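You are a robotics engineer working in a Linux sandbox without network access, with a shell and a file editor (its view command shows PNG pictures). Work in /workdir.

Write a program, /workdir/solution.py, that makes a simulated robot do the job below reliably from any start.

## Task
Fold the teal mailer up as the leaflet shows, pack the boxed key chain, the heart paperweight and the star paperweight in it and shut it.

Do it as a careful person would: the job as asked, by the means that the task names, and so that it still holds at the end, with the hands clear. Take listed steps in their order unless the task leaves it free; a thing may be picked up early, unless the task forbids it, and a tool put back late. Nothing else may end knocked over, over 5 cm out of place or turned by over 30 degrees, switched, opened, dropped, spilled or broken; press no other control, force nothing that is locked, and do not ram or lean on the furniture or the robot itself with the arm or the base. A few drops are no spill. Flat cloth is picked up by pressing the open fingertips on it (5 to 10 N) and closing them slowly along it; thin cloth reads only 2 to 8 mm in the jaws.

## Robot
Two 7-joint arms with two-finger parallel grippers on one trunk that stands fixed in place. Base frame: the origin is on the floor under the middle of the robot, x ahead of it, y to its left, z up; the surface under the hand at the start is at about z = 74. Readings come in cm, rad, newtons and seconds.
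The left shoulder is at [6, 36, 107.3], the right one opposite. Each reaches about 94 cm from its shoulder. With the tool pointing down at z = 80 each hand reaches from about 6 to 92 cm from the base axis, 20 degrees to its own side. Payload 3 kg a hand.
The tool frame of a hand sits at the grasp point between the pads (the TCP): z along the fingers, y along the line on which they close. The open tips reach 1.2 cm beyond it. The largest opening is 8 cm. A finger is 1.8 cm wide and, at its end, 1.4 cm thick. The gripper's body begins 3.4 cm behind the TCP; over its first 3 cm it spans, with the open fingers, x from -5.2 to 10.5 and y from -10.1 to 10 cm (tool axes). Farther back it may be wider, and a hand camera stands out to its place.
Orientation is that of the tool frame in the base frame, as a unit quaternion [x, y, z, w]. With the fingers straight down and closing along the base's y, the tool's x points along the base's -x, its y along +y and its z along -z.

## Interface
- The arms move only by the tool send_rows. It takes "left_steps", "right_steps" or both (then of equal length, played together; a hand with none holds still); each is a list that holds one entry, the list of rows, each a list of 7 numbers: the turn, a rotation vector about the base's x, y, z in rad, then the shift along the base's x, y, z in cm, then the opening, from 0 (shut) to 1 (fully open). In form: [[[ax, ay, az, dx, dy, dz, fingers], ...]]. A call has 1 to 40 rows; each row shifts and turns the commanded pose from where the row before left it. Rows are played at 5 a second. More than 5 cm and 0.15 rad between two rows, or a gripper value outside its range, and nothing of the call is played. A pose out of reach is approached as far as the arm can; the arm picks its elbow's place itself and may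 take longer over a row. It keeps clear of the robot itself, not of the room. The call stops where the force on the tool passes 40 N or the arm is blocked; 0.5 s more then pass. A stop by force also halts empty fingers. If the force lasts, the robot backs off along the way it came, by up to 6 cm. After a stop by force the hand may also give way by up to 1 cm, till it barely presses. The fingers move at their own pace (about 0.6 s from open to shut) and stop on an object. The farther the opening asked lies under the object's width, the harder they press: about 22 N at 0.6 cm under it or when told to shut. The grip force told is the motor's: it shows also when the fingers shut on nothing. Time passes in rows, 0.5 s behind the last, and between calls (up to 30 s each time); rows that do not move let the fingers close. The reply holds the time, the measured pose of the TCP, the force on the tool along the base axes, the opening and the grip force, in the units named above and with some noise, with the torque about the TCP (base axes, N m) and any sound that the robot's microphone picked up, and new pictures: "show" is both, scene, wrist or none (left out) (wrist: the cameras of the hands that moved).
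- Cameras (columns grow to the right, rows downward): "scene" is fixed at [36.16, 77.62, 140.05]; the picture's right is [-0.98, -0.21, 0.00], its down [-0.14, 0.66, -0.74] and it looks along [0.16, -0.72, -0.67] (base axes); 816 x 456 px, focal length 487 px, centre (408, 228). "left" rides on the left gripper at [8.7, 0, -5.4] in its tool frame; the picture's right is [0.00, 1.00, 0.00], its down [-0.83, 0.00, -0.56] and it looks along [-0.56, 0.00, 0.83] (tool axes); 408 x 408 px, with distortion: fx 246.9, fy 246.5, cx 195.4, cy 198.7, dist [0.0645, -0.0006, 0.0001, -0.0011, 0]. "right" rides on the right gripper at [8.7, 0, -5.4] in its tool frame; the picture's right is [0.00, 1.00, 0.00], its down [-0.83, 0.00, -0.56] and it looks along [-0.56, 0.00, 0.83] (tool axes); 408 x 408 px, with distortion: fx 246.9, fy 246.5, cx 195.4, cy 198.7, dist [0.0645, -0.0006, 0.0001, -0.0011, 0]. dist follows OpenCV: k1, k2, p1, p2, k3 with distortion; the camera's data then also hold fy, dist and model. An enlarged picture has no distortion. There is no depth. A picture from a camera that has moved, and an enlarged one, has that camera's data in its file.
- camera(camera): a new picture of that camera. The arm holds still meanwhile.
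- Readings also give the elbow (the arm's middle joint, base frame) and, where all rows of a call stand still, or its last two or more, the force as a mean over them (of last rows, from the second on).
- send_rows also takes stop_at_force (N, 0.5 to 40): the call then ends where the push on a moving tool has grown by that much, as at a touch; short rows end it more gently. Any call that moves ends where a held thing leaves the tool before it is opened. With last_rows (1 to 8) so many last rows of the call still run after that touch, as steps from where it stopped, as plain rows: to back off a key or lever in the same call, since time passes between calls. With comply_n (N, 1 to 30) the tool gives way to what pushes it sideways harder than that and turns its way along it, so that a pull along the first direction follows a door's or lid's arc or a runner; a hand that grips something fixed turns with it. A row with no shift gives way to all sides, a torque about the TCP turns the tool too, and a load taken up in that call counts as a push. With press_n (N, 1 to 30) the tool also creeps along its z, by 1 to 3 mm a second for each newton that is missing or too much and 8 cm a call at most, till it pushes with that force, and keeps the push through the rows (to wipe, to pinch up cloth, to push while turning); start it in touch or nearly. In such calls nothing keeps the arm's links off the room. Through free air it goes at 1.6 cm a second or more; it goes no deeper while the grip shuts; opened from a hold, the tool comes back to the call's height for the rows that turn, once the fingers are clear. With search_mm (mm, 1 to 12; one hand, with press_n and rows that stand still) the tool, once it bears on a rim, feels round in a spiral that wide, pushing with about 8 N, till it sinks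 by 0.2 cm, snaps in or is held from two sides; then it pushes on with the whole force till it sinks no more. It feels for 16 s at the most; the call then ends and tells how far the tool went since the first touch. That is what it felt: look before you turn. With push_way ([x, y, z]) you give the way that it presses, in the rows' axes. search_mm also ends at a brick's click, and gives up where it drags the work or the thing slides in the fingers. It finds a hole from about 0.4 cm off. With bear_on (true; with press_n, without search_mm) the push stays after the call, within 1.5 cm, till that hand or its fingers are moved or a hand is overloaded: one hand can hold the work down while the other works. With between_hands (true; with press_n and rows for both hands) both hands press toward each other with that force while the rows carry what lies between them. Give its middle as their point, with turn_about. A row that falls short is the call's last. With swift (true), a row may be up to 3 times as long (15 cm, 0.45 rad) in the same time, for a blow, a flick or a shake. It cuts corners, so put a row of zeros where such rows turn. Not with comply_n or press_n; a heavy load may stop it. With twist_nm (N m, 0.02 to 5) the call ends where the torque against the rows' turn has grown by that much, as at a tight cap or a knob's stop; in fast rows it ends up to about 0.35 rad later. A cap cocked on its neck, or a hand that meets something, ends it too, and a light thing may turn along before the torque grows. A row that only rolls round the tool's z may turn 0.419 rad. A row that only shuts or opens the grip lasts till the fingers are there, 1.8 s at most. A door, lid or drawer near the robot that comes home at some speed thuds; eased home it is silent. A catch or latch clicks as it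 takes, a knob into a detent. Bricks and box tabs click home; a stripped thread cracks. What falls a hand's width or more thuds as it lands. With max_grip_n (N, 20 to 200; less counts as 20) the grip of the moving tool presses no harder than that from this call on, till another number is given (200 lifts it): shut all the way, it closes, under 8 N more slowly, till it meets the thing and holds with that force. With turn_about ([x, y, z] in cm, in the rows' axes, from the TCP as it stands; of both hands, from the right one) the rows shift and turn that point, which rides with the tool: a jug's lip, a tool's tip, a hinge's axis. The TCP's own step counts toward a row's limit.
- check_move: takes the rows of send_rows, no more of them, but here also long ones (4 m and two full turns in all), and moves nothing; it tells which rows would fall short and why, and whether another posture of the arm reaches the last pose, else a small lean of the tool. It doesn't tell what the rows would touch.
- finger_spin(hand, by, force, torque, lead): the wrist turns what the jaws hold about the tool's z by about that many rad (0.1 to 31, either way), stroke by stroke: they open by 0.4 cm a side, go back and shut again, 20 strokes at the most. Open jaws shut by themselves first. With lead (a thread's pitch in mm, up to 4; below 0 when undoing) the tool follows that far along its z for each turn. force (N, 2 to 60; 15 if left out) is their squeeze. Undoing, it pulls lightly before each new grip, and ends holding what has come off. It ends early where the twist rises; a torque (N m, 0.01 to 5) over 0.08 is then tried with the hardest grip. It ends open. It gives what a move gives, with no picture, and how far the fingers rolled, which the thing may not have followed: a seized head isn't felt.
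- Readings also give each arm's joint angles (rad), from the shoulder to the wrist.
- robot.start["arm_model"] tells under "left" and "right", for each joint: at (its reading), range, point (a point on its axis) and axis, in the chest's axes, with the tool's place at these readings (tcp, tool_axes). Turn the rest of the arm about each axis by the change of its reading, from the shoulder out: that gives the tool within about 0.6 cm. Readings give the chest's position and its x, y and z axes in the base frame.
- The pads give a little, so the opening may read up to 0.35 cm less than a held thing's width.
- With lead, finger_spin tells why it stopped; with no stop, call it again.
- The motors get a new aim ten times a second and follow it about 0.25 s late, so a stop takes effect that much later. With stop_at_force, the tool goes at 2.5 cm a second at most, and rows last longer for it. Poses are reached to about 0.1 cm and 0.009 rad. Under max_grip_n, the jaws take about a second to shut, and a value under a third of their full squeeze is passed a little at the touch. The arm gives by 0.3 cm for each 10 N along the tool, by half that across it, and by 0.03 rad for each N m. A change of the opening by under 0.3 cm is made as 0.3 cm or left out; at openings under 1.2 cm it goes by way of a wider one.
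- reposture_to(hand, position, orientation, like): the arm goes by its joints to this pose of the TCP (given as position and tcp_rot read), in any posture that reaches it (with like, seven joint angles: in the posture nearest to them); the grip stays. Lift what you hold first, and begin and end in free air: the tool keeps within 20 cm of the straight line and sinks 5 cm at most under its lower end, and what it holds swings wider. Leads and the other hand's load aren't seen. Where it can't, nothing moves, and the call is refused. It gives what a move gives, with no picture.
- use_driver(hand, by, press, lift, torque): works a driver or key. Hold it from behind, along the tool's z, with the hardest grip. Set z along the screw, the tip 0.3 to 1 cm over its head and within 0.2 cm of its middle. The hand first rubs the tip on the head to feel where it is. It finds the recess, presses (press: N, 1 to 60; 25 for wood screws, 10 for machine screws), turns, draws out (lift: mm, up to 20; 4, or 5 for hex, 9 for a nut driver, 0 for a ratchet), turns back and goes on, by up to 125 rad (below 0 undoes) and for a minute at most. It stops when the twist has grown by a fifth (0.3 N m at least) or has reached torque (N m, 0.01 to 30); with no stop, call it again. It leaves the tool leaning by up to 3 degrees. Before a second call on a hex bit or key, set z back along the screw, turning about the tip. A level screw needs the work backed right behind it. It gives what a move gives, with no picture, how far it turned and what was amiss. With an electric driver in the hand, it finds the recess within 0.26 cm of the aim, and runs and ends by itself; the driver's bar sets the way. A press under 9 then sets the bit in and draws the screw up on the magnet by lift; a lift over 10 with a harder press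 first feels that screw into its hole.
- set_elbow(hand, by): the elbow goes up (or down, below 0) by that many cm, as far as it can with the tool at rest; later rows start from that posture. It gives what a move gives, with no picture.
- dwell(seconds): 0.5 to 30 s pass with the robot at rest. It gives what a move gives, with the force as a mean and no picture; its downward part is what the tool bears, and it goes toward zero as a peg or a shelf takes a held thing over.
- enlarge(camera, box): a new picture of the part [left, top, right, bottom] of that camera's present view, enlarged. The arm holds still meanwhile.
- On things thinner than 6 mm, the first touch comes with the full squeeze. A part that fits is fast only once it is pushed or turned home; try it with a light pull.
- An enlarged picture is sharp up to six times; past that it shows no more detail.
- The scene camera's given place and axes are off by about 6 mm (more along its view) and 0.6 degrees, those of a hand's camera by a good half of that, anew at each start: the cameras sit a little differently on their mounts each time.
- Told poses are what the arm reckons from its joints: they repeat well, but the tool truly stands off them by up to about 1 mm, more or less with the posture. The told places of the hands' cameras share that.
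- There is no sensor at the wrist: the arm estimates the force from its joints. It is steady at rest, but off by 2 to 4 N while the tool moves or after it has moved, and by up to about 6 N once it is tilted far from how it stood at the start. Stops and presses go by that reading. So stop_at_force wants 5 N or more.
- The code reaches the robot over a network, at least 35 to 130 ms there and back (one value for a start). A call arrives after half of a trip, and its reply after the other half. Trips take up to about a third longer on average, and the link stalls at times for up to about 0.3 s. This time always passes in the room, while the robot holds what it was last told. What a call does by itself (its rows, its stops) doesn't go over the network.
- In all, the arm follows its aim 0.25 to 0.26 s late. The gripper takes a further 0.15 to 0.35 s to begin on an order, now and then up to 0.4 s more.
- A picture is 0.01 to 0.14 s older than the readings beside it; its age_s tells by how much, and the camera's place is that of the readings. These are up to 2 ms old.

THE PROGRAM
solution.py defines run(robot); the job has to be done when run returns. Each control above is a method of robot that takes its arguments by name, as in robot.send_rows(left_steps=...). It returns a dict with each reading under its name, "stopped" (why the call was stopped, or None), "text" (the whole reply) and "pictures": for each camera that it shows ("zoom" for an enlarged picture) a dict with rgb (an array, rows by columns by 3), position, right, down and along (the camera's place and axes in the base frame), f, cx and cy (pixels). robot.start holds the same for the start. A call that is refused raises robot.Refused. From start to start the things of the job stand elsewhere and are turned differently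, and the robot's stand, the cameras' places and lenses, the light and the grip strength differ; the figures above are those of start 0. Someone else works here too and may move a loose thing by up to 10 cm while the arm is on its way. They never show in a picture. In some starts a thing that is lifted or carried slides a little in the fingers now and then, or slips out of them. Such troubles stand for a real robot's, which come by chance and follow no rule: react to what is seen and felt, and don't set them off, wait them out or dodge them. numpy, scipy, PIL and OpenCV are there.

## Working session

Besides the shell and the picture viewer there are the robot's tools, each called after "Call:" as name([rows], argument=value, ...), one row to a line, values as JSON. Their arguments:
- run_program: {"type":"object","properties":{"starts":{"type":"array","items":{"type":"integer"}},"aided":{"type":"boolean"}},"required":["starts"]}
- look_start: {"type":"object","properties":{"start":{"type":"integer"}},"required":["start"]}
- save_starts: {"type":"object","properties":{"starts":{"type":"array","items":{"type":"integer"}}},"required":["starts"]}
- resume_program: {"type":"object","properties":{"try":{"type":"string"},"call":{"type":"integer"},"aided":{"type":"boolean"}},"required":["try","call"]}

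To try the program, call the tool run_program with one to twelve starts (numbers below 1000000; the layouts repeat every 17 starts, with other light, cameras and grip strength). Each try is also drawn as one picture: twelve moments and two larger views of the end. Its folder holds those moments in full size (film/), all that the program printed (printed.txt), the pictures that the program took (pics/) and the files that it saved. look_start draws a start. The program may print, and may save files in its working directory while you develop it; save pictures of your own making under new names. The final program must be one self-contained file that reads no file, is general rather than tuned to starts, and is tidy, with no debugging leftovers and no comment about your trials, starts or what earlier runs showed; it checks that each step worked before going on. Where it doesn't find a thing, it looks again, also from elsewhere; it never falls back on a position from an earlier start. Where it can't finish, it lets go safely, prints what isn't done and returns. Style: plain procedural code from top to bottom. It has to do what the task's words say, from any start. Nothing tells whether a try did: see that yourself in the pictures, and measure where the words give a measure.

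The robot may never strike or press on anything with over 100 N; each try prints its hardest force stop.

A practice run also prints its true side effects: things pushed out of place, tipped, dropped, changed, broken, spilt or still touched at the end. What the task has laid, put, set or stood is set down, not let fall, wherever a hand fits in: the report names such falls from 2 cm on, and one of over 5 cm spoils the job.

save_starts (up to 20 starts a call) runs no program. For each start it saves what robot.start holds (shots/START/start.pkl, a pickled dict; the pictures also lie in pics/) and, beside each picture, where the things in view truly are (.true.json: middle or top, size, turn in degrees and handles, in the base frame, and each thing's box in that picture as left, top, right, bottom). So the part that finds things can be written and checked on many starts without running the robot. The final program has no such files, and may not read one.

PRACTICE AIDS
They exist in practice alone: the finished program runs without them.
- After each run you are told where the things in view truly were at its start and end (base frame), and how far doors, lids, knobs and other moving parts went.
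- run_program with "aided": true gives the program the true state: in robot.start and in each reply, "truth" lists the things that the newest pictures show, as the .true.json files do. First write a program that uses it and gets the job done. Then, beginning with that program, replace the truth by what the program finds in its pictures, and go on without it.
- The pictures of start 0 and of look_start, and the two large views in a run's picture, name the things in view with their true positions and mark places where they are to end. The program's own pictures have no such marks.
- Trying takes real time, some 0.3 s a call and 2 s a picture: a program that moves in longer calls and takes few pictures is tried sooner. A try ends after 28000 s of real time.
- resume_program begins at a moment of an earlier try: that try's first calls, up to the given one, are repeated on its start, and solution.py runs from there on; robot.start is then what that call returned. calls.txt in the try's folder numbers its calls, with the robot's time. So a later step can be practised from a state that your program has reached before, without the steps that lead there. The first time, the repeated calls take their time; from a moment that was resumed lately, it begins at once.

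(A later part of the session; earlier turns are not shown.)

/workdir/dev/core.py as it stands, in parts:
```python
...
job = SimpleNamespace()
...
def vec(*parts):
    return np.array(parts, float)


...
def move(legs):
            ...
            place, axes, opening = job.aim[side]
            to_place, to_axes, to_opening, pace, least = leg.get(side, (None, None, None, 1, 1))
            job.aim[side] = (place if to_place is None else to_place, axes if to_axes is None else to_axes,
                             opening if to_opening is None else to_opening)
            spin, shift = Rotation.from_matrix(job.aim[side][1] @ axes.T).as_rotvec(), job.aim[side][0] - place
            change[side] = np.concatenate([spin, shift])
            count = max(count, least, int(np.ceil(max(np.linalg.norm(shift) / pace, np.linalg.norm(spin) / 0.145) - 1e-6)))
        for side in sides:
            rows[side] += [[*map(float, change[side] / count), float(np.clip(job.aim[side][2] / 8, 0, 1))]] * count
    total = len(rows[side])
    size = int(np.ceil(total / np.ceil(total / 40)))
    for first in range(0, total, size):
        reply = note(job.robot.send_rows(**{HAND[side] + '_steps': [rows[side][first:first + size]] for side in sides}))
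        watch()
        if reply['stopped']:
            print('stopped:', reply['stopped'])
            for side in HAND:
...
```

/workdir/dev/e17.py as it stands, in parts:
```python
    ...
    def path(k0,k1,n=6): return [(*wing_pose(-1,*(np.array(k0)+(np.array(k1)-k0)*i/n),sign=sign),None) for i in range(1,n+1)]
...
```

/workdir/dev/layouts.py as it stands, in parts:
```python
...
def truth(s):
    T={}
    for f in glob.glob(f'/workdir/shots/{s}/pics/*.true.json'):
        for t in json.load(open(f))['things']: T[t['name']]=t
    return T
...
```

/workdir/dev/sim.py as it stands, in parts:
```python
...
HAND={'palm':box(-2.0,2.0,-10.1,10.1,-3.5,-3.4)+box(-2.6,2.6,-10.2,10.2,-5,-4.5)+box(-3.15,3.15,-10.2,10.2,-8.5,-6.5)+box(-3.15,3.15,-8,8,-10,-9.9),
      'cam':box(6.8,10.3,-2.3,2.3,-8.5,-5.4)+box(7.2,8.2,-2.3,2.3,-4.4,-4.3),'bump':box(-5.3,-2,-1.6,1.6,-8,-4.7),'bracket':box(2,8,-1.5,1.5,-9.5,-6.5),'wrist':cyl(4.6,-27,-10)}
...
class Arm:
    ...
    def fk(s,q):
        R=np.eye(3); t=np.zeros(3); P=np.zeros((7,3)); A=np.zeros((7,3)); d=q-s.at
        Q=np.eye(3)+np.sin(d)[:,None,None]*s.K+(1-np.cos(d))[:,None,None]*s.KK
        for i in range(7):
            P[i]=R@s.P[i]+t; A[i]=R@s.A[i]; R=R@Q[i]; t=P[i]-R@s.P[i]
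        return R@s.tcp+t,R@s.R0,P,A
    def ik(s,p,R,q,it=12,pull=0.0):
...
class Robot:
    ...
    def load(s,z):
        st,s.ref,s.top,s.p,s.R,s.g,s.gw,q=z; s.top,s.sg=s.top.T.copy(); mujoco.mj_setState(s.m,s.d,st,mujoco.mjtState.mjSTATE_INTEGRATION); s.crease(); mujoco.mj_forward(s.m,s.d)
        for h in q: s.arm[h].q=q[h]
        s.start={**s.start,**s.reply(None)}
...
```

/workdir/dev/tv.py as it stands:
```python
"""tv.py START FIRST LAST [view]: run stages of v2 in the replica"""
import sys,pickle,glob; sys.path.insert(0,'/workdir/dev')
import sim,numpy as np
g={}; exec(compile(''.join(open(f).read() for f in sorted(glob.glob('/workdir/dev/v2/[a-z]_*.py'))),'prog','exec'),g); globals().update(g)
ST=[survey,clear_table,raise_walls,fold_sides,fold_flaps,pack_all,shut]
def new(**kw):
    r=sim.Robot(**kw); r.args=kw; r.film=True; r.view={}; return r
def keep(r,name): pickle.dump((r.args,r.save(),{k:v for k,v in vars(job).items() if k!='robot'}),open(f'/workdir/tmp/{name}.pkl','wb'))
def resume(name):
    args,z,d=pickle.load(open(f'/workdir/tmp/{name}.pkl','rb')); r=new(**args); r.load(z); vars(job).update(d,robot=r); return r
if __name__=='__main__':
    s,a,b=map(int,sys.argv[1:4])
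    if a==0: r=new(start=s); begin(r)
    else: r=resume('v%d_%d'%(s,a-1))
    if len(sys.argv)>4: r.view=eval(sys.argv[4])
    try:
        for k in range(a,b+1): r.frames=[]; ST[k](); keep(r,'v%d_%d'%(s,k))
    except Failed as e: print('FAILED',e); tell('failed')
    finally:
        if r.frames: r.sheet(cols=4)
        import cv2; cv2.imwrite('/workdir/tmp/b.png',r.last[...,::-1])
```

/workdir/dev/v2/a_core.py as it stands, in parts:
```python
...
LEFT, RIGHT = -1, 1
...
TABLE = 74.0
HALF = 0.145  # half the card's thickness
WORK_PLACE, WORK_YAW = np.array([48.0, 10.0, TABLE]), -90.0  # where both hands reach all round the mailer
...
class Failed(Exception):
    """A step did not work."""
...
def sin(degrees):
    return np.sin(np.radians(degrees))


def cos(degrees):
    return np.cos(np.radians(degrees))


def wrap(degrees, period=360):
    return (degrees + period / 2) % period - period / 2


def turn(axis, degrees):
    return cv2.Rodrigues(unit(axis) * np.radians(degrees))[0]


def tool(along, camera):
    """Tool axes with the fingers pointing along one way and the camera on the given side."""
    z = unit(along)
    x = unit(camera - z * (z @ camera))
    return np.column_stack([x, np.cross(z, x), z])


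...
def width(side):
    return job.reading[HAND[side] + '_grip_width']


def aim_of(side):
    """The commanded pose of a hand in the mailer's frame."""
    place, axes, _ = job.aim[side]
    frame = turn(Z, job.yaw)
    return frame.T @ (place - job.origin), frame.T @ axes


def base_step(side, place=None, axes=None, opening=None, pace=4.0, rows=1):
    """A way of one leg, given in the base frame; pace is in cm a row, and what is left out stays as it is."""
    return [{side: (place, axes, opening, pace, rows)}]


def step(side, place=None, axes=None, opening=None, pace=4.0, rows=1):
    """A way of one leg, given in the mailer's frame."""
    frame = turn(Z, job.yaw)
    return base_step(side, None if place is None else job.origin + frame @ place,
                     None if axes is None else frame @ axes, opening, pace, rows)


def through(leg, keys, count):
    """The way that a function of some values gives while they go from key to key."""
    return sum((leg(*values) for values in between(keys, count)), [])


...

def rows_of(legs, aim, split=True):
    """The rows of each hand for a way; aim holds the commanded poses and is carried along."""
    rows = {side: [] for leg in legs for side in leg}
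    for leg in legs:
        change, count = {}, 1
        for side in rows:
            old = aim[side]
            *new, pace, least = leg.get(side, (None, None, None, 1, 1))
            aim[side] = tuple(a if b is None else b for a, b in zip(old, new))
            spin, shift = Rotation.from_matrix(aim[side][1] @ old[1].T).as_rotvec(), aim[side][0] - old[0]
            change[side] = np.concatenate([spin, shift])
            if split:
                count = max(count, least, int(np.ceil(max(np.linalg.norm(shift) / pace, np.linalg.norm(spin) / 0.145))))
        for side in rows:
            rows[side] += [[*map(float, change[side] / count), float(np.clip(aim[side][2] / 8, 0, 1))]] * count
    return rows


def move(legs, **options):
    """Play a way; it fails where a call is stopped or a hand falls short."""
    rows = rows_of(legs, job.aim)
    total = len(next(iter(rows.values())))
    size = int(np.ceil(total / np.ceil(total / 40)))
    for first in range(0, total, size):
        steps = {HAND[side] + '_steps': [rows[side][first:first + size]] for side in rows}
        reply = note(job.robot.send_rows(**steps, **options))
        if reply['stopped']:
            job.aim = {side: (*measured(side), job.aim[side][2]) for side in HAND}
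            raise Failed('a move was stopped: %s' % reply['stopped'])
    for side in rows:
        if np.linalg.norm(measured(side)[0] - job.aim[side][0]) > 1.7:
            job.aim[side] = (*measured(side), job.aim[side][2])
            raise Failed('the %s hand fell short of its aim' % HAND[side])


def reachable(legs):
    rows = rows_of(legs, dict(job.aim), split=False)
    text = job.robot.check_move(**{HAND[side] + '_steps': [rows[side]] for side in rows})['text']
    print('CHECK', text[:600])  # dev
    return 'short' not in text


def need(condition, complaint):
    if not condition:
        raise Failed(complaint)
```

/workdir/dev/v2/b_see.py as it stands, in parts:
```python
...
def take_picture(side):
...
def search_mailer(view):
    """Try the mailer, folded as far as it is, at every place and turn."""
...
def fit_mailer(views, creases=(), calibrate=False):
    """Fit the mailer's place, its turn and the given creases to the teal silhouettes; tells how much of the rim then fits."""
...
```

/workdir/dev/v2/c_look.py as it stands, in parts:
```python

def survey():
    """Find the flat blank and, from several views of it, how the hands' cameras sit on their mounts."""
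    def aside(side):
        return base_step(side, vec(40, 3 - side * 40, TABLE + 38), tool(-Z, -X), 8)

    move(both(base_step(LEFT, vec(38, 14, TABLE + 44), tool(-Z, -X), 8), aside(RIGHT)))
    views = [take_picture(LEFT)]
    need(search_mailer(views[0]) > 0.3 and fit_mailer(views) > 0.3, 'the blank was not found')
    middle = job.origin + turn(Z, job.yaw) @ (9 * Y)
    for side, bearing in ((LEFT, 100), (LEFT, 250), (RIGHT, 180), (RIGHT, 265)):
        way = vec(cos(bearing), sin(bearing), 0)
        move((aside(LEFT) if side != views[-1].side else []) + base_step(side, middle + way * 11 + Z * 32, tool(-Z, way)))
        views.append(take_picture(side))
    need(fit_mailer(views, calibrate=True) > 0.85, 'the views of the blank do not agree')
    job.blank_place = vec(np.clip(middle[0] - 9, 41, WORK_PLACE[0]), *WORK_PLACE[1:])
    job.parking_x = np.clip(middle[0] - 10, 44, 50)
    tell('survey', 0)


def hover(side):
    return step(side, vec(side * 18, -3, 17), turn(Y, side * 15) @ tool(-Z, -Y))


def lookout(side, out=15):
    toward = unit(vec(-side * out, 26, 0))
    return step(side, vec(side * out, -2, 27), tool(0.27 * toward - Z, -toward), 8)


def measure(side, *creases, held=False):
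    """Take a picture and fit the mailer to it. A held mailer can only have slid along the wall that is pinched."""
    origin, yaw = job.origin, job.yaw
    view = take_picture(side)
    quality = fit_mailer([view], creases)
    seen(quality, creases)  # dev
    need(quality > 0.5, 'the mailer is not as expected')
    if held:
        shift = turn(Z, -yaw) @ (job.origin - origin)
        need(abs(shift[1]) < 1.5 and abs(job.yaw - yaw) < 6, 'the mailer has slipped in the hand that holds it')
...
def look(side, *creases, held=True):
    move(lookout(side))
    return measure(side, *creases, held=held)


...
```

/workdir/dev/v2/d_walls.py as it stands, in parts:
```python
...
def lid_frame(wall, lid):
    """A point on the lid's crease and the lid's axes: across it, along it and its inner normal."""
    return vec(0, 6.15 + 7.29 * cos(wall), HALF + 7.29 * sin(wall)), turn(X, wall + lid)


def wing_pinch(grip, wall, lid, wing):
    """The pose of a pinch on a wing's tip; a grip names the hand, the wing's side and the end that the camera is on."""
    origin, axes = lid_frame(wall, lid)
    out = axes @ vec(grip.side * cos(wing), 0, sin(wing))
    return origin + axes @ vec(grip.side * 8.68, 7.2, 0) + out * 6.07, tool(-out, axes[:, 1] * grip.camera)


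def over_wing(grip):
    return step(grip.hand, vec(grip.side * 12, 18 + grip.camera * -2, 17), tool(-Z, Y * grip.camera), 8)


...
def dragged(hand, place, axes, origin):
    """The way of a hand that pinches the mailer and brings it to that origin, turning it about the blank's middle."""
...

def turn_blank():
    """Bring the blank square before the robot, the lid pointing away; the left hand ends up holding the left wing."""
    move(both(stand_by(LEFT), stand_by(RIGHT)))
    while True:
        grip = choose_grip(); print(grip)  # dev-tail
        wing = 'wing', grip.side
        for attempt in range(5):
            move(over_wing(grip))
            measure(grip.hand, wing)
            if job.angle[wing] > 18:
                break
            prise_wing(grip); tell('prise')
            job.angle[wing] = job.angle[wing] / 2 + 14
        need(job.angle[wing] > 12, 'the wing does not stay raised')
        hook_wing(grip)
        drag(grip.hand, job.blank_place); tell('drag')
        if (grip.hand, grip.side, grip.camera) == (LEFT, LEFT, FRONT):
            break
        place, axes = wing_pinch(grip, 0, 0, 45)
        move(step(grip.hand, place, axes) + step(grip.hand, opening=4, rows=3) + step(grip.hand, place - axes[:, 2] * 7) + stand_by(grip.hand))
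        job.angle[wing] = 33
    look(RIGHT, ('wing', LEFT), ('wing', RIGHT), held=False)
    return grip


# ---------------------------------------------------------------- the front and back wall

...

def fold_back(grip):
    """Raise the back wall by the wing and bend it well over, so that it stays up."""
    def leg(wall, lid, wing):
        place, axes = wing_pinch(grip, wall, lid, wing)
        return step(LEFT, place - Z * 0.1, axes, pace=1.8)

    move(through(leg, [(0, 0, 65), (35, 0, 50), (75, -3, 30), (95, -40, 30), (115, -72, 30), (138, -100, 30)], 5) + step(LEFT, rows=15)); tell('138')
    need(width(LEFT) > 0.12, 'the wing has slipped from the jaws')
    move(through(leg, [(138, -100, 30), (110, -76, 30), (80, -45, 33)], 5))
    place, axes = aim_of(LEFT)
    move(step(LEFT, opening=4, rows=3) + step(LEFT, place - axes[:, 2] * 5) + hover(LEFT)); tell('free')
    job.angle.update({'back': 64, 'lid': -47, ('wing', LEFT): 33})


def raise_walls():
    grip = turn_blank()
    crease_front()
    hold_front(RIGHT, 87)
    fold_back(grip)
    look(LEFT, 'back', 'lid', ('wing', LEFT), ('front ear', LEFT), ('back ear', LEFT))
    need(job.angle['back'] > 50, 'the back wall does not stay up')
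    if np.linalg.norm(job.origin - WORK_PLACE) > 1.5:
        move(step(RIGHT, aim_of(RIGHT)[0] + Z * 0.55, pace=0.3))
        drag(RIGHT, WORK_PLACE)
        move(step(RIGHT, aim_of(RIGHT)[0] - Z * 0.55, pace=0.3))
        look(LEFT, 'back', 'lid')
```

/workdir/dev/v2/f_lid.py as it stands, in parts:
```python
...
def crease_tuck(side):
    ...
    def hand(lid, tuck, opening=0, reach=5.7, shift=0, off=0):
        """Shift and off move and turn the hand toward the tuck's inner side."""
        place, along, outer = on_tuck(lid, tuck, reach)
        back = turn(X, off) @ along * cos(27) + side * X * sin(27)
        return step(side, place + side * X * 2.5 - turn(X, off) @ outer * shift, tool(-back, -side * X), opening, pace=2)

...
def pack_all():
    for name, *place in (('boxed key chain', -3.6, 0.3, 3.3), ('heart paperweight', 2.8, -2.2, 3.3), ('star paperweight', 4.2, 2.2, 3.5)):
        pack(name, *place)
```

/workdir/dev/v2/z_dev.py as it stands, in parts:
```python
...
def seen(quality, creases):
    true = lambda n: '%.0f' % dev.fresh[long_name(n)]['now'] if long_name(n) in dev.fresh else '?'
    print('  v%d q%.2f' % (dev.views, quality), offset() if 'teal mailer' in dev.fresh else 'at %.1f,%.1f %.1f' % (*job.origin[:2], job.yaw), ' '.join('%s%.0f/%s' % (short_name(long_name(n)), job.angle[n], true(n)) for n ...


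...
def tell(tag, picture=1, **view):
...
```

```bash
cd /workdir/dev; sed -i "s/return step(side, place + side \* X \* 2.5 - turn/return step(side, place + side * X * 1.2 - turn/" v2/f_lid.py; sed -i "s/('star paperweight', 4.2, 2.2, 3.5)/('star paperweight', 4.6, 1.7, 3.5)/" v2/f_lid.py
(for s in 1 2 3 4; do echo "== $s"; timeout 500 python tv.py $s 0 2; done > ../tmp/o1.txt 2>&1 &) ; for s in 6 9 15 8; do echo "== $s"; timeout 500 python tv.py $s 0 2; done > ../tmp/o2.txt 2>&1; sleep 5; cat ../tmp/o1.txt ../tmp/o2.txt | cut -c1-220 | grep -v '^  v' | grep -E '==|FAIL|\[|>|namespace|CHECK|Error' | head -150
```

```text
== 1
#10  18 survey: d 0.0,-0.0,0.1 0/0 |  | L 0,0,0 w8.00 R 0,0,0 w8.00 [arms 0.1]
CHECK short 2(4.3) 3(4.0)
CHECK short 0(12.8) 1(13.9) 2(21.7) 3(20.3) 4(16.5) 5(14.0) 6(11.4) 7(8.8) 8(6.1) 9(3.3) 10(0.3) 11(1.1) 12(3.2) 13(5.4) 14(7.6) 15(9.8)
CHECK ok
namespace(hand=-1, side=1, camera=-1)
#49  81 prise: d -0.1,-0.1,0.1 0/0 | rw10 | L 0,0,0 w7.27 R 0,0,0 w8.00 L.tip>table:4 [l q6 1.4]
#57  94 prise: d -0.2,-0.1,0.1 0/0 | rw19 | L 0,0,0 w7.27 R 0,0,0 w8.00 L.tip>table:4 [l q6 1.3]
#65 108 prise: d -0.2,-0.0,0.1 1/0 | rw28 | L 0,0,0 w7.27 R 0,0,0 w8.00 L.tip>table:6 L.shank>r lid wing:10 [l q6 1.1]
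#69 114 hook: d 0.1,0.1,0.2 0/0 | rw65 | L 0,0,0 w0.27 R 0,0,0 w8.00 [l leaflet 0.6]
CHECK short 0(12.9) 1(12.4) 2(13.0) 3(13.3) 4(13.5) 5(13.5)
CHECK ok
namespace(hand=1, side=1, camera=-1)
#75 132 hook: d 0.1,0.1,0.2 0/0 |  | L 0,0,0 w4.00 R 0,-0,0 w0.27 L.palm>table:2 [l SHORT -24.4] [l q4 1.2]
CHECK short 0(12.9) 1(12.4) 2(13.0) 3(13.3) 4(13.5) 5(13.5)
CHECK ok
namespace(hand=1, side=1, camera=-1)
#81 144 hook: d 0.1,0.1,0.2 0/0 |  | L 0,0,0 w4.00 R 0,0,0 w0.27 R.palm>table:1
CHECK short 0(12.9) 1(12.4) 2(13.0) 3(13.3) 4(13.5) 5(13.5)
CHECK ok
namespace(hand=1, side=1, camera=-1)
#87 157 hook: d 0.1,0.1,0.2 0/0 |  | L 0,0,0 w4.00 R 0,0,0 w0.27 R.palm>table:4
CHECK short 0(12.9) 1(12.4) 2(13.0) 3(13.3) 4(13.5) 5(13.5)
CHECK ok
namespace(hand=1, side=1, camera=-1)
#93 169 hook: d 0.1,0.1,0.2 0/0 |  | L 0,0,0 w4.00 R 0,-0,0 w0.27 R.palm>table:3
CHECK short 0(12.9) 1(12.4) 2(13.0) 3(13.3) 4(13.5) 5(13.5)
CHECK ok
namespace(hand=1, side=1, camera=-1)
#99 181 hook: d 0.1,0.1,0.2 0/0 |  | L 0,0,0 w4.00 R 0,-0,0 w0.27 R.palm>table:2
CHECK short 0(12.9) 1(12.4) 2(13.0) 3(13.3) 4(13.5) 5(13.5)
CHECK ok
namespace(hand=1, side=1, camera=-1)
#105 194 hook: d 0.1,0.1,0.2 0/0 |  | L 0,0,0 w4.00 R 0,0,0 w0.27 R.palm>table:1
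CHECK short 0(12.9) 1(12.4) 2(13.0) 3(13.3) 4(13.5) 5(13.5)
CHECK ok
namespace(hand=1, side=1, camera=-1)
#111 206 hook: d 0.1,0.1,0.2 0/0 |  | L 0,0,0 w4.00 R 0,-0,0 w0.27 R.palm>table:3
CHECK short 0(12.9) 1(12.4) 2(13.0) 3(13.3) 4(13.5) 5(13.5)
CHECK ok
namespace(hand=1, side=1, camera=-1)
#117 218 hook: d 0.1,0.1,0.2 0/0 |  | L 0,0,0 w4.00 R 0,0,0 w0.27 R.palm>table:2
CHECK short 0(12.9) 1(12.4) 2(13.0) 3(13.3) 4(13.5) 5(13.5)
CHECK ok
namespace(hand=1, side=1, camera=-1)
#123 230 hook: d 0.1,0.1,0.2 0/0 |  | L 0,0,0 w4.00 R 0,0,0 w0.27 R.palm>table:2
CHECK short 0(12.9) 1(12.4) 2(13.0) 3(13.3) 4(13.5) 5(13.5)
CHECK ok
namespace(hand=1, side=1, camera=-1)
#129 243 hook: d 0.1,0.1,0.2 0/0 |  | L 0,0,0 w4.00 R 0,-0,0 w0.27 R.palm>table:2
CHECK short 0(12.9) 1(12.4) 2(13.0) 3(13.3) 4(13.5) 5(13.5)
CHECK ok
namespace(hand=1, side=1, camera=-1)
#135 255 hook: d 0.1,0.1,0.2 0/0 |  | L 0,0,0 w4.00 R 0,-0,0 w0.27 R.palm>table:1
CHECK short 0(12.9) 1(12.4) 2(13.0) 3(13.3) 4(13.5) 5(13.5)
CHECK ok
namespace(hand=1, side=1, camera=-1)
#141 267 hook: d 0.1,0.1,0.2 0/0 |  | L 0,0,0 w4.00 R 0,-0,0 w0.27 R.palm>table:5
CHECK short 0(12.9) 1(12.4) 2(13.0) 3(13.3) 4(13.5) 5(13.5)
CHECK ok
namespace(hand=1, side=1, camera=-1)
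#147 280 hook: d 0.1,0.1,0.2 0/0 |  | L 0,0,0 w4.00 R 0,-0,0 w0.27 R.palm>table:2
CHECK short 0(12.9) 1(12.4) 2(13.0) 3(13.3) 4(13.5) 5(13.5)
CHECK ok
namespace(hand=1, side=1, camera=-1)
#153 292 hook: d 0.1,0.1,0.2 0/0 |  | L 0,0,0 w4.00 R 0,0,0 w0.27 R.palm>table:3
CHECK short 0(12.9) 1(12.4) 2(13.0) 3(13.3) 4(13.5) 5(13.5)
CHECK ok
namespace(hand=1, side=1, camera=-1)
#159 304 hook: d 0.1,0.1,0.2 0/0 |  | L 0,0,0 w4.00 R 0,-0,0 w0.27 R.palm>table:2
CHECK short 0(12.9) 1(12.4) 2(13.0) 3(13.3) 4(13.5) 5(13.5)
CHECK ok
namespace(hand=1, side=1, camera=-1)
#165 316 hook: d 0.1,0.1,0.2 0/0 |  | L 0,0,0 w4.00 R 0,0,0 w0.27 R.palm>table:1
CHECK short 0(12.9) 1(12.4) 2(13.0) 3(13.3) 4(13.5) 5(13.5)
CHECK ok
namespace(hand=1, side=1, camera=-1)
#171 329 hook: d 0.1,0.1,0.2 0/0 |  | L 0,0,0 w4.00 R 0,-0,0 w0.27 R.palm>table:2
CHECK short 0(12.9) 1(12.4) 2(13.0) 3(13.3) 4(13.5) 5(13.5)
CHECK ok
namespace(hand=1, side=1, camera=-1)
#177 341 hook: d 0.1,0.1,0.2 0/0 |  | L 0,0,0 w4.00 R 0,0,0 w0.27 R.palm>table:1
CHECK short 0(12.9) 1(12.4) 2(13.0) 3(13.3) 4(13.5) 5(13.5)
CHECK ok
namespace(hand=1, side=1, camera=-1)
#183 353 hook: d 0.1,0.1,0.2 0/0 |  | L 0,0,0 w4.00 R 0,-0,0 w0.27 R.palm>table:4
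CHECK short 0(12.9) 1(12.4) 2(13.0) 3(13.3) 4(13.5) 5(13.5)
CHECK ok
namespace(hand=1, side=1, camera=-1)
#189 366 hook: d 0.1,0.1,0.2 0/0 |  | L 0,0,0 w4.00 R 0,0,0 w0.27 R.palm>table:3
CHECK short 0(12.9) 1(12.4) 2(13.0) 3(13.3) 4(13.5) 5(13.5)
CHECK ok
namespace(hand=1, side=1, camera=-1)
#195 378 hook: d 0.1,0.1,0.2 0/0 |  | L 0,0,0 w4.00 R 0,-0,0 w0.27 R.palm>table:1
CHECK short 0(12.9) 1(12.4) 2(13.0) 3(13.3) 4(13.5) 5(13.5)
CHECK ok
namespace(hand=1, side=1, camera=-1)
#201 390 hook: d 0.1,0.1,0.2 0/0 |  | L 0,0,0 w4.00 R 0,-0,0 w0.27 R.palm>table:3
CHECK short 0(12.9) 1(12.4) 2(13.0) 3(13.3) 4(13.5) 5(13.5)
CHECK ok
namespace(hand=1, side=1, camera=-1)
#207 403 hook: d 0.1,0.1,0.2 0/0 |  | L 0,0,0 w4.00 R 0,-0,0 w0.27 R.palm>table:5
#208 404 drag: d 0.0,0.1,0.2 0/0 |== 6
#10  18 survey: d -0.0,0.0,0.1 -0/0 |  | L 0,0,0 w8.00 R 0,0,0 w8.00 [l q7 0.9]
CHECK short 2(9.9) 3(7.0)
CHECK short 2(12.1) 3(8.8) 4(4.7) 5(5.0) 6(5.2) 7(5.1) 8(4.7) 9(4.1) 10(3.2) 11(2.0) 12(0.6)
CHECK ok
namespace(hand=-1, side=1, camera=-1)
#40  65 prise: d -0.2,-0.1,0.1 0/0 | rw10 | L 0,0,0 w7.27 R 0,0,0 w8.00 L.tip>table:4 [l q7 0.0]
#48  78 prise: d -0.2,-0.1,0.1 0/0 | rw19 | L 0,0,0 w7.27 R 0,0,0 w8.00 L.tip>table:4 [l q7 0.3]
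#56  92 prise: d -0.2,-0.1,0.1 0/0 | rw27 | L 0,0,0 w7.27 R 0,0,0 w8.00 L.tip>table:5 [l q7 0.2]
#60  98 hook: d 0.1,0.0,0.2 0/0 | rw65 | L 0,-0,0 w0.27 R 0,0,0 w8.00 [l q7 0.7]
#61 102 drag: d -0.1,0.0,0.2 0/0 |  | L 0,-0,0 w0.27 R 0,0,0 w8.00 [l leaflet 2.9]
CHECK ok
namespace(hand=-1, side=-1, camera=-1)
#70 121 prise: d 0.1,-0.2,0.1 -1/0 | lw10 rw32 | L 0,0,0 w7.27 R 0,0,0 w8.00 L.palm>table:5 L.tip>table:4 [l SHORT -4.1]
#78 135 prise: d 0.1,-0.1,0.1 -1/0 | lw20 | L 0,0,0 w7.27 R 0,0,0 w8.00 L.tip>table:4
#87 150 lowered: d -0.2,0.1,1.3 0/7 | F2 B4 lid3 rw30 | L -1,-0,6 w0.27 R -0,-0,-0 w4.01 R.shank>front wall:0
#88 152 pinched: d -0.2,-0.2,0.6 -0/4 | F46 lid0 | L -0,-6,5 w0.27 R -1,5,0 w0.28 R.shank>front wall:2
== 9
#10  18 survey: d -0.0,-0.0,0.1 -0/0 |  | L 0,0,0 w8.00 R 0,0,0 w8.00 [arms 2.1]
CHECK short 2(6.0) 3(4.5)
CHECK short 0(14.4) 1(15.5) 2(24.6) 3(22.9) 4(19.6) 5(17.5) 6(15.4) 7(13.1) 8(10.7) 9(8.1) 10(5.4) 11(2.7) 13(2.1) 14(4.3) 15(6.5) 16(8.7)
CHECK short 2(1.4) 3(2.3) 4(5.2) 5(4.4) 6(3.7) 7(3.1) 8(2.6) 9(2.2) 10(1.8) 11(1.6) 12(1.5) 13(1.4) 14(1.4) 15(1.6) 16(1.8)
CHECK short 2(5.6) 3(4.2)
CHECK short 0(9.6) 1(12.8) 2(19.8) 3(17.1) 4(14.4) 5(14.4) 6(15.2) 7(16.9) 8(19.4) 9(22.5) 10(26.3) 11(30.4) 12(33.8) 13(35.6) 14(36.0) 15(27.2) 16(7.6)
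FAILED no wing can be reached
== 15
CHECK ok
namespace(hand=-1, side=-1, camera=-1)
#49  79 prise: d 0.2,-0.0,0.1 -0/0 | lw10 | L 0,0,0 w7.27 R 0,0,0 w8.00 L.tip>table:4
#57  92 prise: d 0.3,-0.0,0.1 -0/0 | lw19 | L 0,0,0 w7.27 R 0,0,0 w8.00 L.tip>table:5
#61  99 hook: d 0.4,0.0,0.2 -0/0 | lw62 | L 2,-1,5 w0.28 R 0,0,0 w8.00 [l leaflet 1.1]
#66 108 lowered: d 0.1,0.1,1.4 1/7 | F2 B4 lid3 lw64 | L -2,-1,6 w0.27 R 0,-0,-0 w4.01 R.shank>front wall:0
#67 110 pinched: d 0.1,-0.2,0.6 1/4 | F46 lid0 | L -0,-6,6 w0.27 R -1,5,0 w0.28 R.shank>front wall:3
#75 127 held: d 0.3,0.3,0.1 1/0 | F163 B-0 lfe-64 rfe-64 | L -0,3,5 w0.27 R -0,-2,5 w3.05 [r q3 0.1]
== 8
FAILED the boxed key chain was not found
```

```bash
cd /workdir/dev; cat > k3.py <<'E'
import sys; sys.path.insert(0,'/workdir/dev')
from tv import *
from layouts import truth as layout
from scipy.spatial.transform import Rotation as Rot
def follow(arm,q,poses):
    worst=0; mg=9; B=[]
    p,R=arm.fk(q)[:2]; R=Rot.from_matrix(R); out=[]
    for P,A in poses:
        w=(Rot.from_matrix(A)*R.inv()).as_rotvec(); n=1+int(max(np.linalg.norm(w)/.15,np.linalg.norm(P-p)/4)); d=(P-p)/n
        for k in range(n):
            p=p+d; R=Rot.from_rotvec(w/n)*R; q,e,er=arm.ik(p,R.as_matrix(),q,pull=.02)
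        m=np.minimum(q-arm.rng[:,0],arm.rng[:,1]-q); out.append((max(e,er*10),m,q.copy()))
    return out
def poses(legs,hand):
    aim=dict(job.aim); P=[]
    for l in legs: rows_of([l],aim,False); P.append(aim[hand][:2])
    return P
if __name__=='__main__':
  for s in range(17):
    L=layout(s); st=pickle.load(open(f'/workdir/shots/{s}/start.pkl','rb')); m=L['teal mailer']
    job.origin=vec(*m['centre'][:2],74); job.yaw=m['yaw']; mid=job.origin+turn(Z,job.yaw)@(9*Y)
    if -125<job.yaw<-60: continue
    job.aim={h:(vec(*st[HAND[h]+'_position']),tool(-Z,-X),8) for h in HAND}
    line='%2d yaw %4.0f mid %.0f,%.0f:'%(s,job.yaw,*mid[:2])
    for hand,side in ((LEFT,LEFT),(RIGHT,LEFT),(LEFT,RIGHT),(RIGHT,RIGHT)):
      for cam in (FRONT,BACK):
        g_=SimpleNamespace(hand=hand,side=side,camera=cam); arm=sim.Arm(st['arm_model'][HAND[hand]],np.array(st['chest position']))
        place,axes=wing_pinch(g_,0,0,57); up=tool(-Z,Y*cam)
        way=over_wing(g_)+step(hand,vec(side*12,20.6,1.3))+step(hand,vec(side*10.5,20.6,3),turn(np.cross(side*X,Z),33)@up)+step(hand,place+vec(side*5,0,-2),axes)+step(hand,place,axes)
        dr=dragged(hand,*wing_pinch(g_,0,0,65),vec(np.clip(mid[0]-9,41,48),10,74))
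        o=follow(arm,arm.at.copy(),poses(way+dr,hand)); e=[x[0] for x in o]
        if max(e[:5])<.2:
            k=next((i for i,x in enumerate(e[5:]) if x>.2),len(dr)); mm=np.min([x[1] for x in o[:5]],0)
            line+=' %s%s%s(q%d %.2f, %d%%)'%('LR'[hand>0],'lr'[side>0],'fb'[cam>0],mm.argmin()+1,mm.min(),100*k/len(dr))
    print(line)
E
python k3.py; python - <<'E'
import pickle
st=pickle.load(open('/workdir/shots/1/start.pkl','rb')); print(st['arm_model']['left']['range'], st['arm_model']['left']['axis'][0], st['arm_model']['right']['range'])
E
```

```text
 1 yaw   -8 mid 53,27: Lrf(q6 0.16, 100%) Lrb(q6 0.16, 100%)
 2 yaw -149 mid 63,1: Lrf(q2 0.46, 100%) Rrf(q6 0.02, 100%) Rrb(q6 0.01, 100%)
 3 yaw   -5 mid 59,24:
 4 yaw -158 mid 52,13: Lrf(q4 0.80, 100%) Rrf(q6 0.00, 100%) Rrb(q6 0.01, 100%)
 6 yaw   26 mid 53,3: Llb(q4 0.44, 81%) Rlf(q6 0.08, 62%) Rlb(q7 0.00, 25%) Lrf(q7 0.04, 100%) Lrb(q6 0.46, 100%)
 8 yaw  -33 mid 54,20: Llf(q6 0.07, 100%) Llb(q6 0.08, 100%)
 9 yaw    1 mid 56,26: Lrf(q6 0.18, 100%) Lrb(q6 0.18, 100%)
10 yaw  -54 mid 61,26: Llf(q4 0.81, 100%) Llb(q7 0.28, 100%)
15 yaw -127 mid 52,16: Llf(q2 0.71, 100%) Lrf(q2 0.86, 100%) Rrf(q6 0.14, 100%) Rrb(q6 0.12, 100%)
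[[-2.86234, 2.86234], [-1.72788, 1.72788], [-2.86234, 2.86234], [0.10472, 3.03687], [-2.86234, 2.86234], [-0.57596, 3.12414], [-3.64774, 2.07694]] [0.0, 0.0, -1.0] [[-2.86234, 2.86234], [-1.72788, 1.72788], [-2.86234, 2.86234], [0.10472, 3.03687], [-2.86234, 2.86234], [-0.57596, 3.12414], [-3.64774, 2.07694]]
```

```bash
cd /workdir/dev/v2; python - <<'E'
import re
s=open('d_walls.py').read()
a=s.index('def wing_pinch'); b=s.index('# ---------------------------------------------------------------- the front and back wall')
new='''def push_round(change):
    """Push an edge of a side wall with the shut fingertips, which turns the flat blank about a point beyond its middle."""
    def pivot(side):
        return vec(-side * 11.5, 6.3, 0)

    def swung(point, side, angle):
        return pivot(side) + turn(Z, angle) @ (point - pivot(side))

    def miss(side):
        middle = job.origin + turn(Z, job.yaw) @ swung(9 * Y, side, change)
        return np.linalg.norm(middle - job.blank_place - 7 * X)

    side = min(HAND, key=miss)
    end = -side * np.sign(change)
    touch = vec(side * 19.5, end * 7.7, 1.22)
    ready = touch + end * 1.6 * Y
    move(step(LEFT, ready + Z * 5, opening=0) + step(LEFT, ready + Z, pace=1.5) + step(LEFT, ready, pace=0.3))
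    move(step(LEFT, touch, pace=1) + through(lambda angle: step(LEFT, swung(touch, side, angle), pace=1.5), [[0], [change]], 8)
         + step(LEFT, swung(ready, side, change) + Z * 0.5, pace=1) + step(LEFT, swung(ready, side, change) + Z * 5)); tell('pushed')


def turn_blank():
    """Turn the blank till its lid points about away from the robot."""
    move(aside(RIGHT))
    for _ in range(8):
        find_blank()
        change = wrap(WORK_YAW - job.yaw)
        if abs(change) < 22:
            return
        push_round(np.clip(change, -40, 40))
    raise Failed('the blank could not be turned')


def wing_pinch(wall, lid, wing):
    """The pose of a pinch on the left wing's tip."""
    origin, axes = lid_frame(wall, lid)
    out = axes @ vec(-cos(wing), 0, sin(wing))
    return origin + axes @ vec(-8.68, 7.2, 0) + out * 6.07, tool(-out, -axes[:, 1])


def prise_wing():
    """Squeeze the left wing against a fingertip that stands on the lid, and tilt the hand: the crease takes a set."""
    gap, axes = 5.77, turn(Y, -1.6) @ tool(-Z, -Y)
    touch = vec(gap / 2 - 14.85, 20.6, HALF + 1.185)
    pressed = touch - Z * 0.65
    move(step(LEFT, touch + Z * 3, axes, gap + 1.4) + step(LEFT, touch + Z * 0.7, pace=1.5) + step(LEFT, touch, pace=0.25, rows=4))
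    move(step(LEFT, opening=gap, rows=2))
    move(step(LEFT, pressed, pace=0.3))
    move(step(LEFT, opening=gap - 0.42, rows=2))
    pivot = pressed + turn(Y, -1.6) @ vec(width(LEFT) / 2 + 1.4, 0, -1.2)

    def tilted(angle, lift=0):
        place = pivot + turn(Y, angle) @ (pressed - pivot) + Z * (lift - 0.15 * min(1, angle / 10))
        return step(LEFT, place, turn(Y, angle) @ axes, pace=0.3 if lift else 4)

    move(through(tilted, [[0], [35]], 12) + step(LEFT, rows=3) + tilted(35, 0.85))
    move(step(LEFT, opening=gap + 1.5, rows=3) + step(LEFT, aim_of(LEFT)[0] + Z * 4, pace=1.5))


def hook_wing():
    """Slip a finger under the raised wing and pinch it."""
    angle = job.angle['wing', LEFT]
    edge = vec(-8.68 - 6.37 * cos(angle), 20.6, 6.37 * sin(angle))
    place, axes = wing_pinch(0, 0, 57)
    along, under = -axes[:, 2], vec(-sin(57), 0, -cos(57))
    depth = min(1.5, (edge[2] - 0.2 - 1.4 * cos(57)) / sin(57))
    ready = edge + along * (1.2 - depth) - under * 1.35
    move(step(LEFT, ready + vec(-3, 0, 4), axes, 3) + step(LEFT, ready - X * 1.5, pace=1.5) + step(LEFT, ready, pace=0.8, rows=3))
    move(step(LEFT, ready - under * 0.6, opening=0, rows=4) + step(LEFT, place, pace=0.7) + step(LEFT, *wing_pinch(0, 0, 65)))
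    job.angle['wing', LEFT] = 65; tell('hook')
    need(width(LEFT) > 0.12, 'the wing is not in the jaws')


def drag(hand, origin):
    """The hand that pinches the mailer brings it square before the robot, turning it about the blank's middle."""
    place, axes = aim_of(hand)
    start, goal = job.origin + turn(Z, job.yaw) @ (9 * Y), origin + turn(Z, WORK_YAW) @ (9 * Y)
    change = wrap(WORK_YAW - job.yaw)

    def leg(part):
        frame = turn(Z, job.yaw + change * part)
        return base_step(hand, start + (goal - start) * part + frame @ (place - 9 * Y), frame @ axes, pace=2.5)

    move(through(leg, [[0], [1]], 4))
    job.origin, job.yaw = origin, WORK_YAW


def take_wing():
    """Get the left wing in the left hand and drag the blank to its place by it."""
    wing = 'wing', LEFT
    for _ in range(5):
        move(step(LEFT, vec(-12, 20, 17), tool(-Z, -Y), 8))
        measure(LEFT, wing)
        if job.angle[wing] > 18:
            break
        prise_wing(); tell('prise')
        job.angle[wing] = job.angle[wing] / 2 + 14
    need(job.angle[wing] > 12, 'the wing does not stay raised')
    hook_wing()
    drag(LEFT, job.blank_place); tell('drag')
    look(RIGHT, wing, held=False)


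'''
s=s[:a]+new+s[b:]
s=s.replace('def fold_back(grip):','def fold_back():').replace('wing_pinch(grip, wall, lid, wing)','wing_pinch(wall, lid, wing)').replace('''    grip = turn_blank()
''','''    turn_blank()
    take_wing()
''').replace('fold_back(grip)','fold_back()')
open('d_walls.py','w').write(s)
s=open('c_look.py').read()
a=s.index('def survey'); b=s.index('def hover')
s=s[:a]+'''def aside(side):
    return base_step(side, vec(42, 10 - side * 48, TABLE + 34), tool(-Z, -X), 8)


def blank_middle():
    return job.origin + turn(Z, job.yaw) @ (9 * Y)


def find_blank():
    """Look for the flat blank from high above, and from other places if it is not seen."""
    for x, y in ((40, 12), (46, 28), (46, -6)):
        move(base_step(LEFT, vec(x, y, TABLE + 44), tool(-Z, -X), 8))
        view = take_picture(LEFT)
        if search_mailer(view) > 0.3 and fit_mailer([view]) > 0.3:
            seen(1, ())  # dev
            return view
    raise Failed('the blank was not found')


def survey():
    """Find the flat blank and, from several views of it, how the hands' cameras sit on their mounts."""
    move(aside(RIGHT))
    views = [find_blank()]
    middle = blank_middle()
    for side, bearing in ((LEFT, 100), (LEFT, 250), (RIGHT, 180), (RIGHT, 265)):
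        way = vec(cos(bearing), sin(bearing), 0)
        move((aside(LEFT) if side != views[-1].side else []) + base_step(side, middle + way * 11 + Z * 32, tool(-Z, way)))
        views.append(take_picture(side))
    need(fit_mailer(views, calibrate=True) > 0.85, 'the views of the blank do not agree')
    job.blank_place = vec(np.clip(middle[0] - 9, 41, WORK_PLACE[0]), *WORK_PLACE[1:])
    job.parking_x = np.clip(middle[0] - 10, 44, 50)
    tell('survey', 0)


'''+s[b:]
open('c_look.py','w').write(s)
s=open('a_core.py').read()
a=s.index('def reachable'); b=s.index('def need')
s=s[:a]+s[b:]
s=s.replace('def rows_of(legs, aim, split=True):','def rows_of(legs):').replace('"""The rows of each hand for a way; aim holds the commanded poses and is carried along."""','"""The rows of each hand for a way; the commanded poses are carried along."""')
s=s.replace('''            if split:
                count''','''            count''').replace('old = aim[side]','old = job.aim[side]').replace('''            aim[side] = tuple''','''            job.aim[side] = aim = tuple''').replace('Rotation.from_matrix(aim[side][1] @ old[1].T).as_rotvec(), aim[side][0] - old[0]','Rotation.from_matrix(aim[1] @ old[1].T).as_rotvec(), aim[0] - old[0]').replace('np.clip(aim[side][2] / 8','np.clip(job.aim[side][2] / 8').replace('rows_of(legs, job.aim)','rows_of(legs)')
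open('a_core.py','w').write(s)
E
cd ..; cat > rs.sh <<'E'
# rs.sh FIRST LAST starts... : replica runs, two at a time, output in tmp/rN.txt
a=$1; b=$2; shift 2
echo "$@" | tr ' ' '\n' | OMP_NUM_THREADS=1 xargs -P2 -I{} sh -c "timeout 550 python /workdir/dev/tv.py {} $a $b > /workdir/tmp/r{}.txt 2>&1"
E
sh rs.sh 0 2 3 4 6 8; for s in 3 4 6 8; do echo == $s; grep -E 'FAIL|\[|>|Error|pushed|q1.00 d [-0-9.,]* -?[0-9]*/0 $' ../tmp/r$s.txt | cut -c1-170| sed 's/| L .* w[0-9.]* R .* w[0-9.]*/|/' ; done
```

```text
== 3
  v0 q1.00 d -0.2,0.3,0.1 -0/0 
  v0 q1.00 d 0.0,-0.0,0.1 -0/0 
#46  80 pushed: d -6.3,-7.6,0.1 -36/0 |  | L 0,0,0 w-0.32 R 0,0,0 w8.00 
  v0 q1.00 d -0.0,-0.0,0.1 -0/0 
#50  92 pushed: d -6.2,-7.2,0.1 -35/0 |  | L 0,0,0 w-0.32 R 0,0,0 w8.00 
  v0 q1.00 d -0.0,-0.0,0.1 -0/0 
#60 110 prise: d 0.2,-0.1,0.1 -0/0 | lw10 | L.tip>table:4
#68 123 prise: d 0.2,-0.1,0.1 -0/0 | lw19 | L.tip>table:4
#76 137 prise: d 0.1,-0.1,0.1 -1/0 | lw28 |ing:10
#85 152 lowered: d 0.1,0.1,1.3 0/7 | F2 B4 lid3 |all:0
#86 154 pinched: d 0.2,-0.2,0.6 0/3 | F47 lid-1 |all:4
== 4
  v0 q1.00 d -0.5,0.3,0.1 -0/0 
  v0 q1.00 d 0.0,0.0,0.1 0/0 
#46  80 pushed: d 0.5,9.4,0.1 35/0 |  | L 0,0,0 w-0.32 R 0,0,0 w8.00 [l q4 0.1]
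  v0 q1.00 d 0.0,0.0,0.1 0/0 
#50  92 pushed: d 4.6,-6.1,0.1 28/0 |  | L 0,0,0 w-0.32 R 0,0,0 w8.00 
  v0 q1.00 d 0.0,0.0,0.1 0/0 
#60 110 prise: d 0.2,-0.1,0.1 -0/0 | lw10 | L.tip>table:4
#68 123 prise: d 0.2,-0.1,0.1 -0/0 | lw20 | L.tip>table:4
#77 139 lowered: d -0.0,-0.0,1.4 0/7 | F2 B4 lid4 |all:0
#78 141 pinched: d 0.0,-0.3,0.6 0/4 | F46 lid-0 |all:4
#86 158 held: d 0.1,0.2,0.1 1/0 | F163 B-0 lfe-65 rfe-65 | [r q3 0.2]
== 6
  v0 q1.00 d -1.1,-0.9,0.1 -0/0 
#11  19 survey: d -0.0,-0.0,0.1 -0/0 |  | [l q7 0.9]
  v0 q1.00 d -0.0,-0.0,0.1 -0/0 
#37  64 pushed: d -0.4,9.3,0.1 -35/0 |  | L 0,0,0 w-0.32 R 0,0,0 w8.00 
  v0 q1.00 d 0.0,0.0,0.1 -0/0 
#41  76 pushed: d -6.3,-7.6,0.1 -36/0 |  | L 0,0,0 w-0.32 R 0,0,0 w8.00 
  v0 q1.00 d -0.0,-0.0,0.1 -0/0 
#45  89 pushed: d -0.6,9.2,0.1 -35/0 |  | L 0,0,0 w-0.32 R 0,0,0 w8.00 
  v0 q1.00 d 0.0,0.0,0.1 -0/0 
#55 106 prise: d 0.1,-0.1,0.1 -0/0 | lw10 | L.tip>table:4
#63 120 prise: d 0.2,-0.1,0.1 -1/0 | lw20 | L.tip>table:4
#72 135 lowered: d -0.5,-0.2,1.4 -1/8 | F2 B4 lid4 |all:0
#73 137 pinched: d -0.5,-0.5,0.7 -1/4 | F46 lid0 |all:4
#85 170 138: d -0.3,0.0,0.1 -1/0 | B138 lid-100 lfe-34 lbe-3 lw31 rfe-34 rbe-3 | [l q2 1.1]
== 8
  v0 q1.00 d -0.9,0.2,0.1 0/0 
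FAILED the boxed key chain was not found
```

```bash
cd /workdir/dev; cat ../tmp/r8.txt | cut -c1-150; python - <<'E'
from layouts import truth
for s in range(17):
    L=truth(s); m=L['teal mailer']
    print(s,'M %.0f,%.0f %.0f'%(*m['centre'][:2],m['yaw']),' | '.join('%s %.0f,%.0f'%(n[:4],*t['centre'][:2]) for n,t in L.items() if 'centre' in t and not n.startswith('teal')))
E
```

```text
  v0 q1.00 d -0.9,0.2,0.1 0/0 
#11  20 survey: d 0.0,-0.0,0.1 0/0 |  | L 0,0,0 w8.00 R 0,0,0 w8.00 
  v0 sta 0.89 e0.0,0.0 0; hea 0.90 e0.0,0.1 0
  v0 
  v0 hea 0.91 e0.1,-0.0 2
  v0 sta 0.89 e0.1,-0.1 0; hea 0.92 e0.1,-0.0 1
FAILED the boxed key chain was not found
#19  30 failed: d 0.0,-0.0,0.1 0/0 |  | L 0,0,0 w8.00 R 0,0,0 w8.00 
0 M 43,19 -109 boxe 66,-10 | hear 46,-27 | star 42,-10
1 M 52,18 -8 boxe 46,-14 | hear 62,-6 | star 37,-19 | blue 76,-46
2 M 59,9 -149 boxe 42,-23 | hear 60,-24 | star 53,-36
3 M 58,15 -5 boxe 40,-19 | hear 45,-5 | star 57,-10
4 M 49,22 -158 boxe 41,-22 | hear 58,-22 | star 64,-14
5 M 54,14 -102 boxe 57,-20 | hear 42,-18 | star 42,-27
6 M 57,-5 26 boxe 42,-27 | hear 37,-42 | star 57,-31
7 M 41,23 -77 boxe 46,-7 | hear 49,-21 | star 57,6
8 M 49,12 -33 boxe 30,2 | hear 47,-16 | star 38,-9 | blue 71,-41
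9 M 56,17 1 boxe 44,-12 | hear 42,-22 | star 64,-20
10 M 54,20 -54 boxe 68,-18 | hear 57,-9 | star 71,-9
11 M 43,18 -76 boxe 36,-18 | hear 56,-14 | star 61,-3
12 M 55,24 -111 boxe 61,-14 | hear 48,-25 | star 70,-9
13 M 52,21 -86 boxe 49,-24 | hear 74,-6 | star 53,-11
14 M 39,12 -71 boxe 35,-32 | hear 55,-22 | star 47,-19 | mail 86,16
15 M 45,22 -127 boxe 43,-20 | hear 43,-10 | star 60,-10 | mail 90,21
16 M 48,18 -97 boxe 44,-17 | hear 60,-4 | star 68,-6
```

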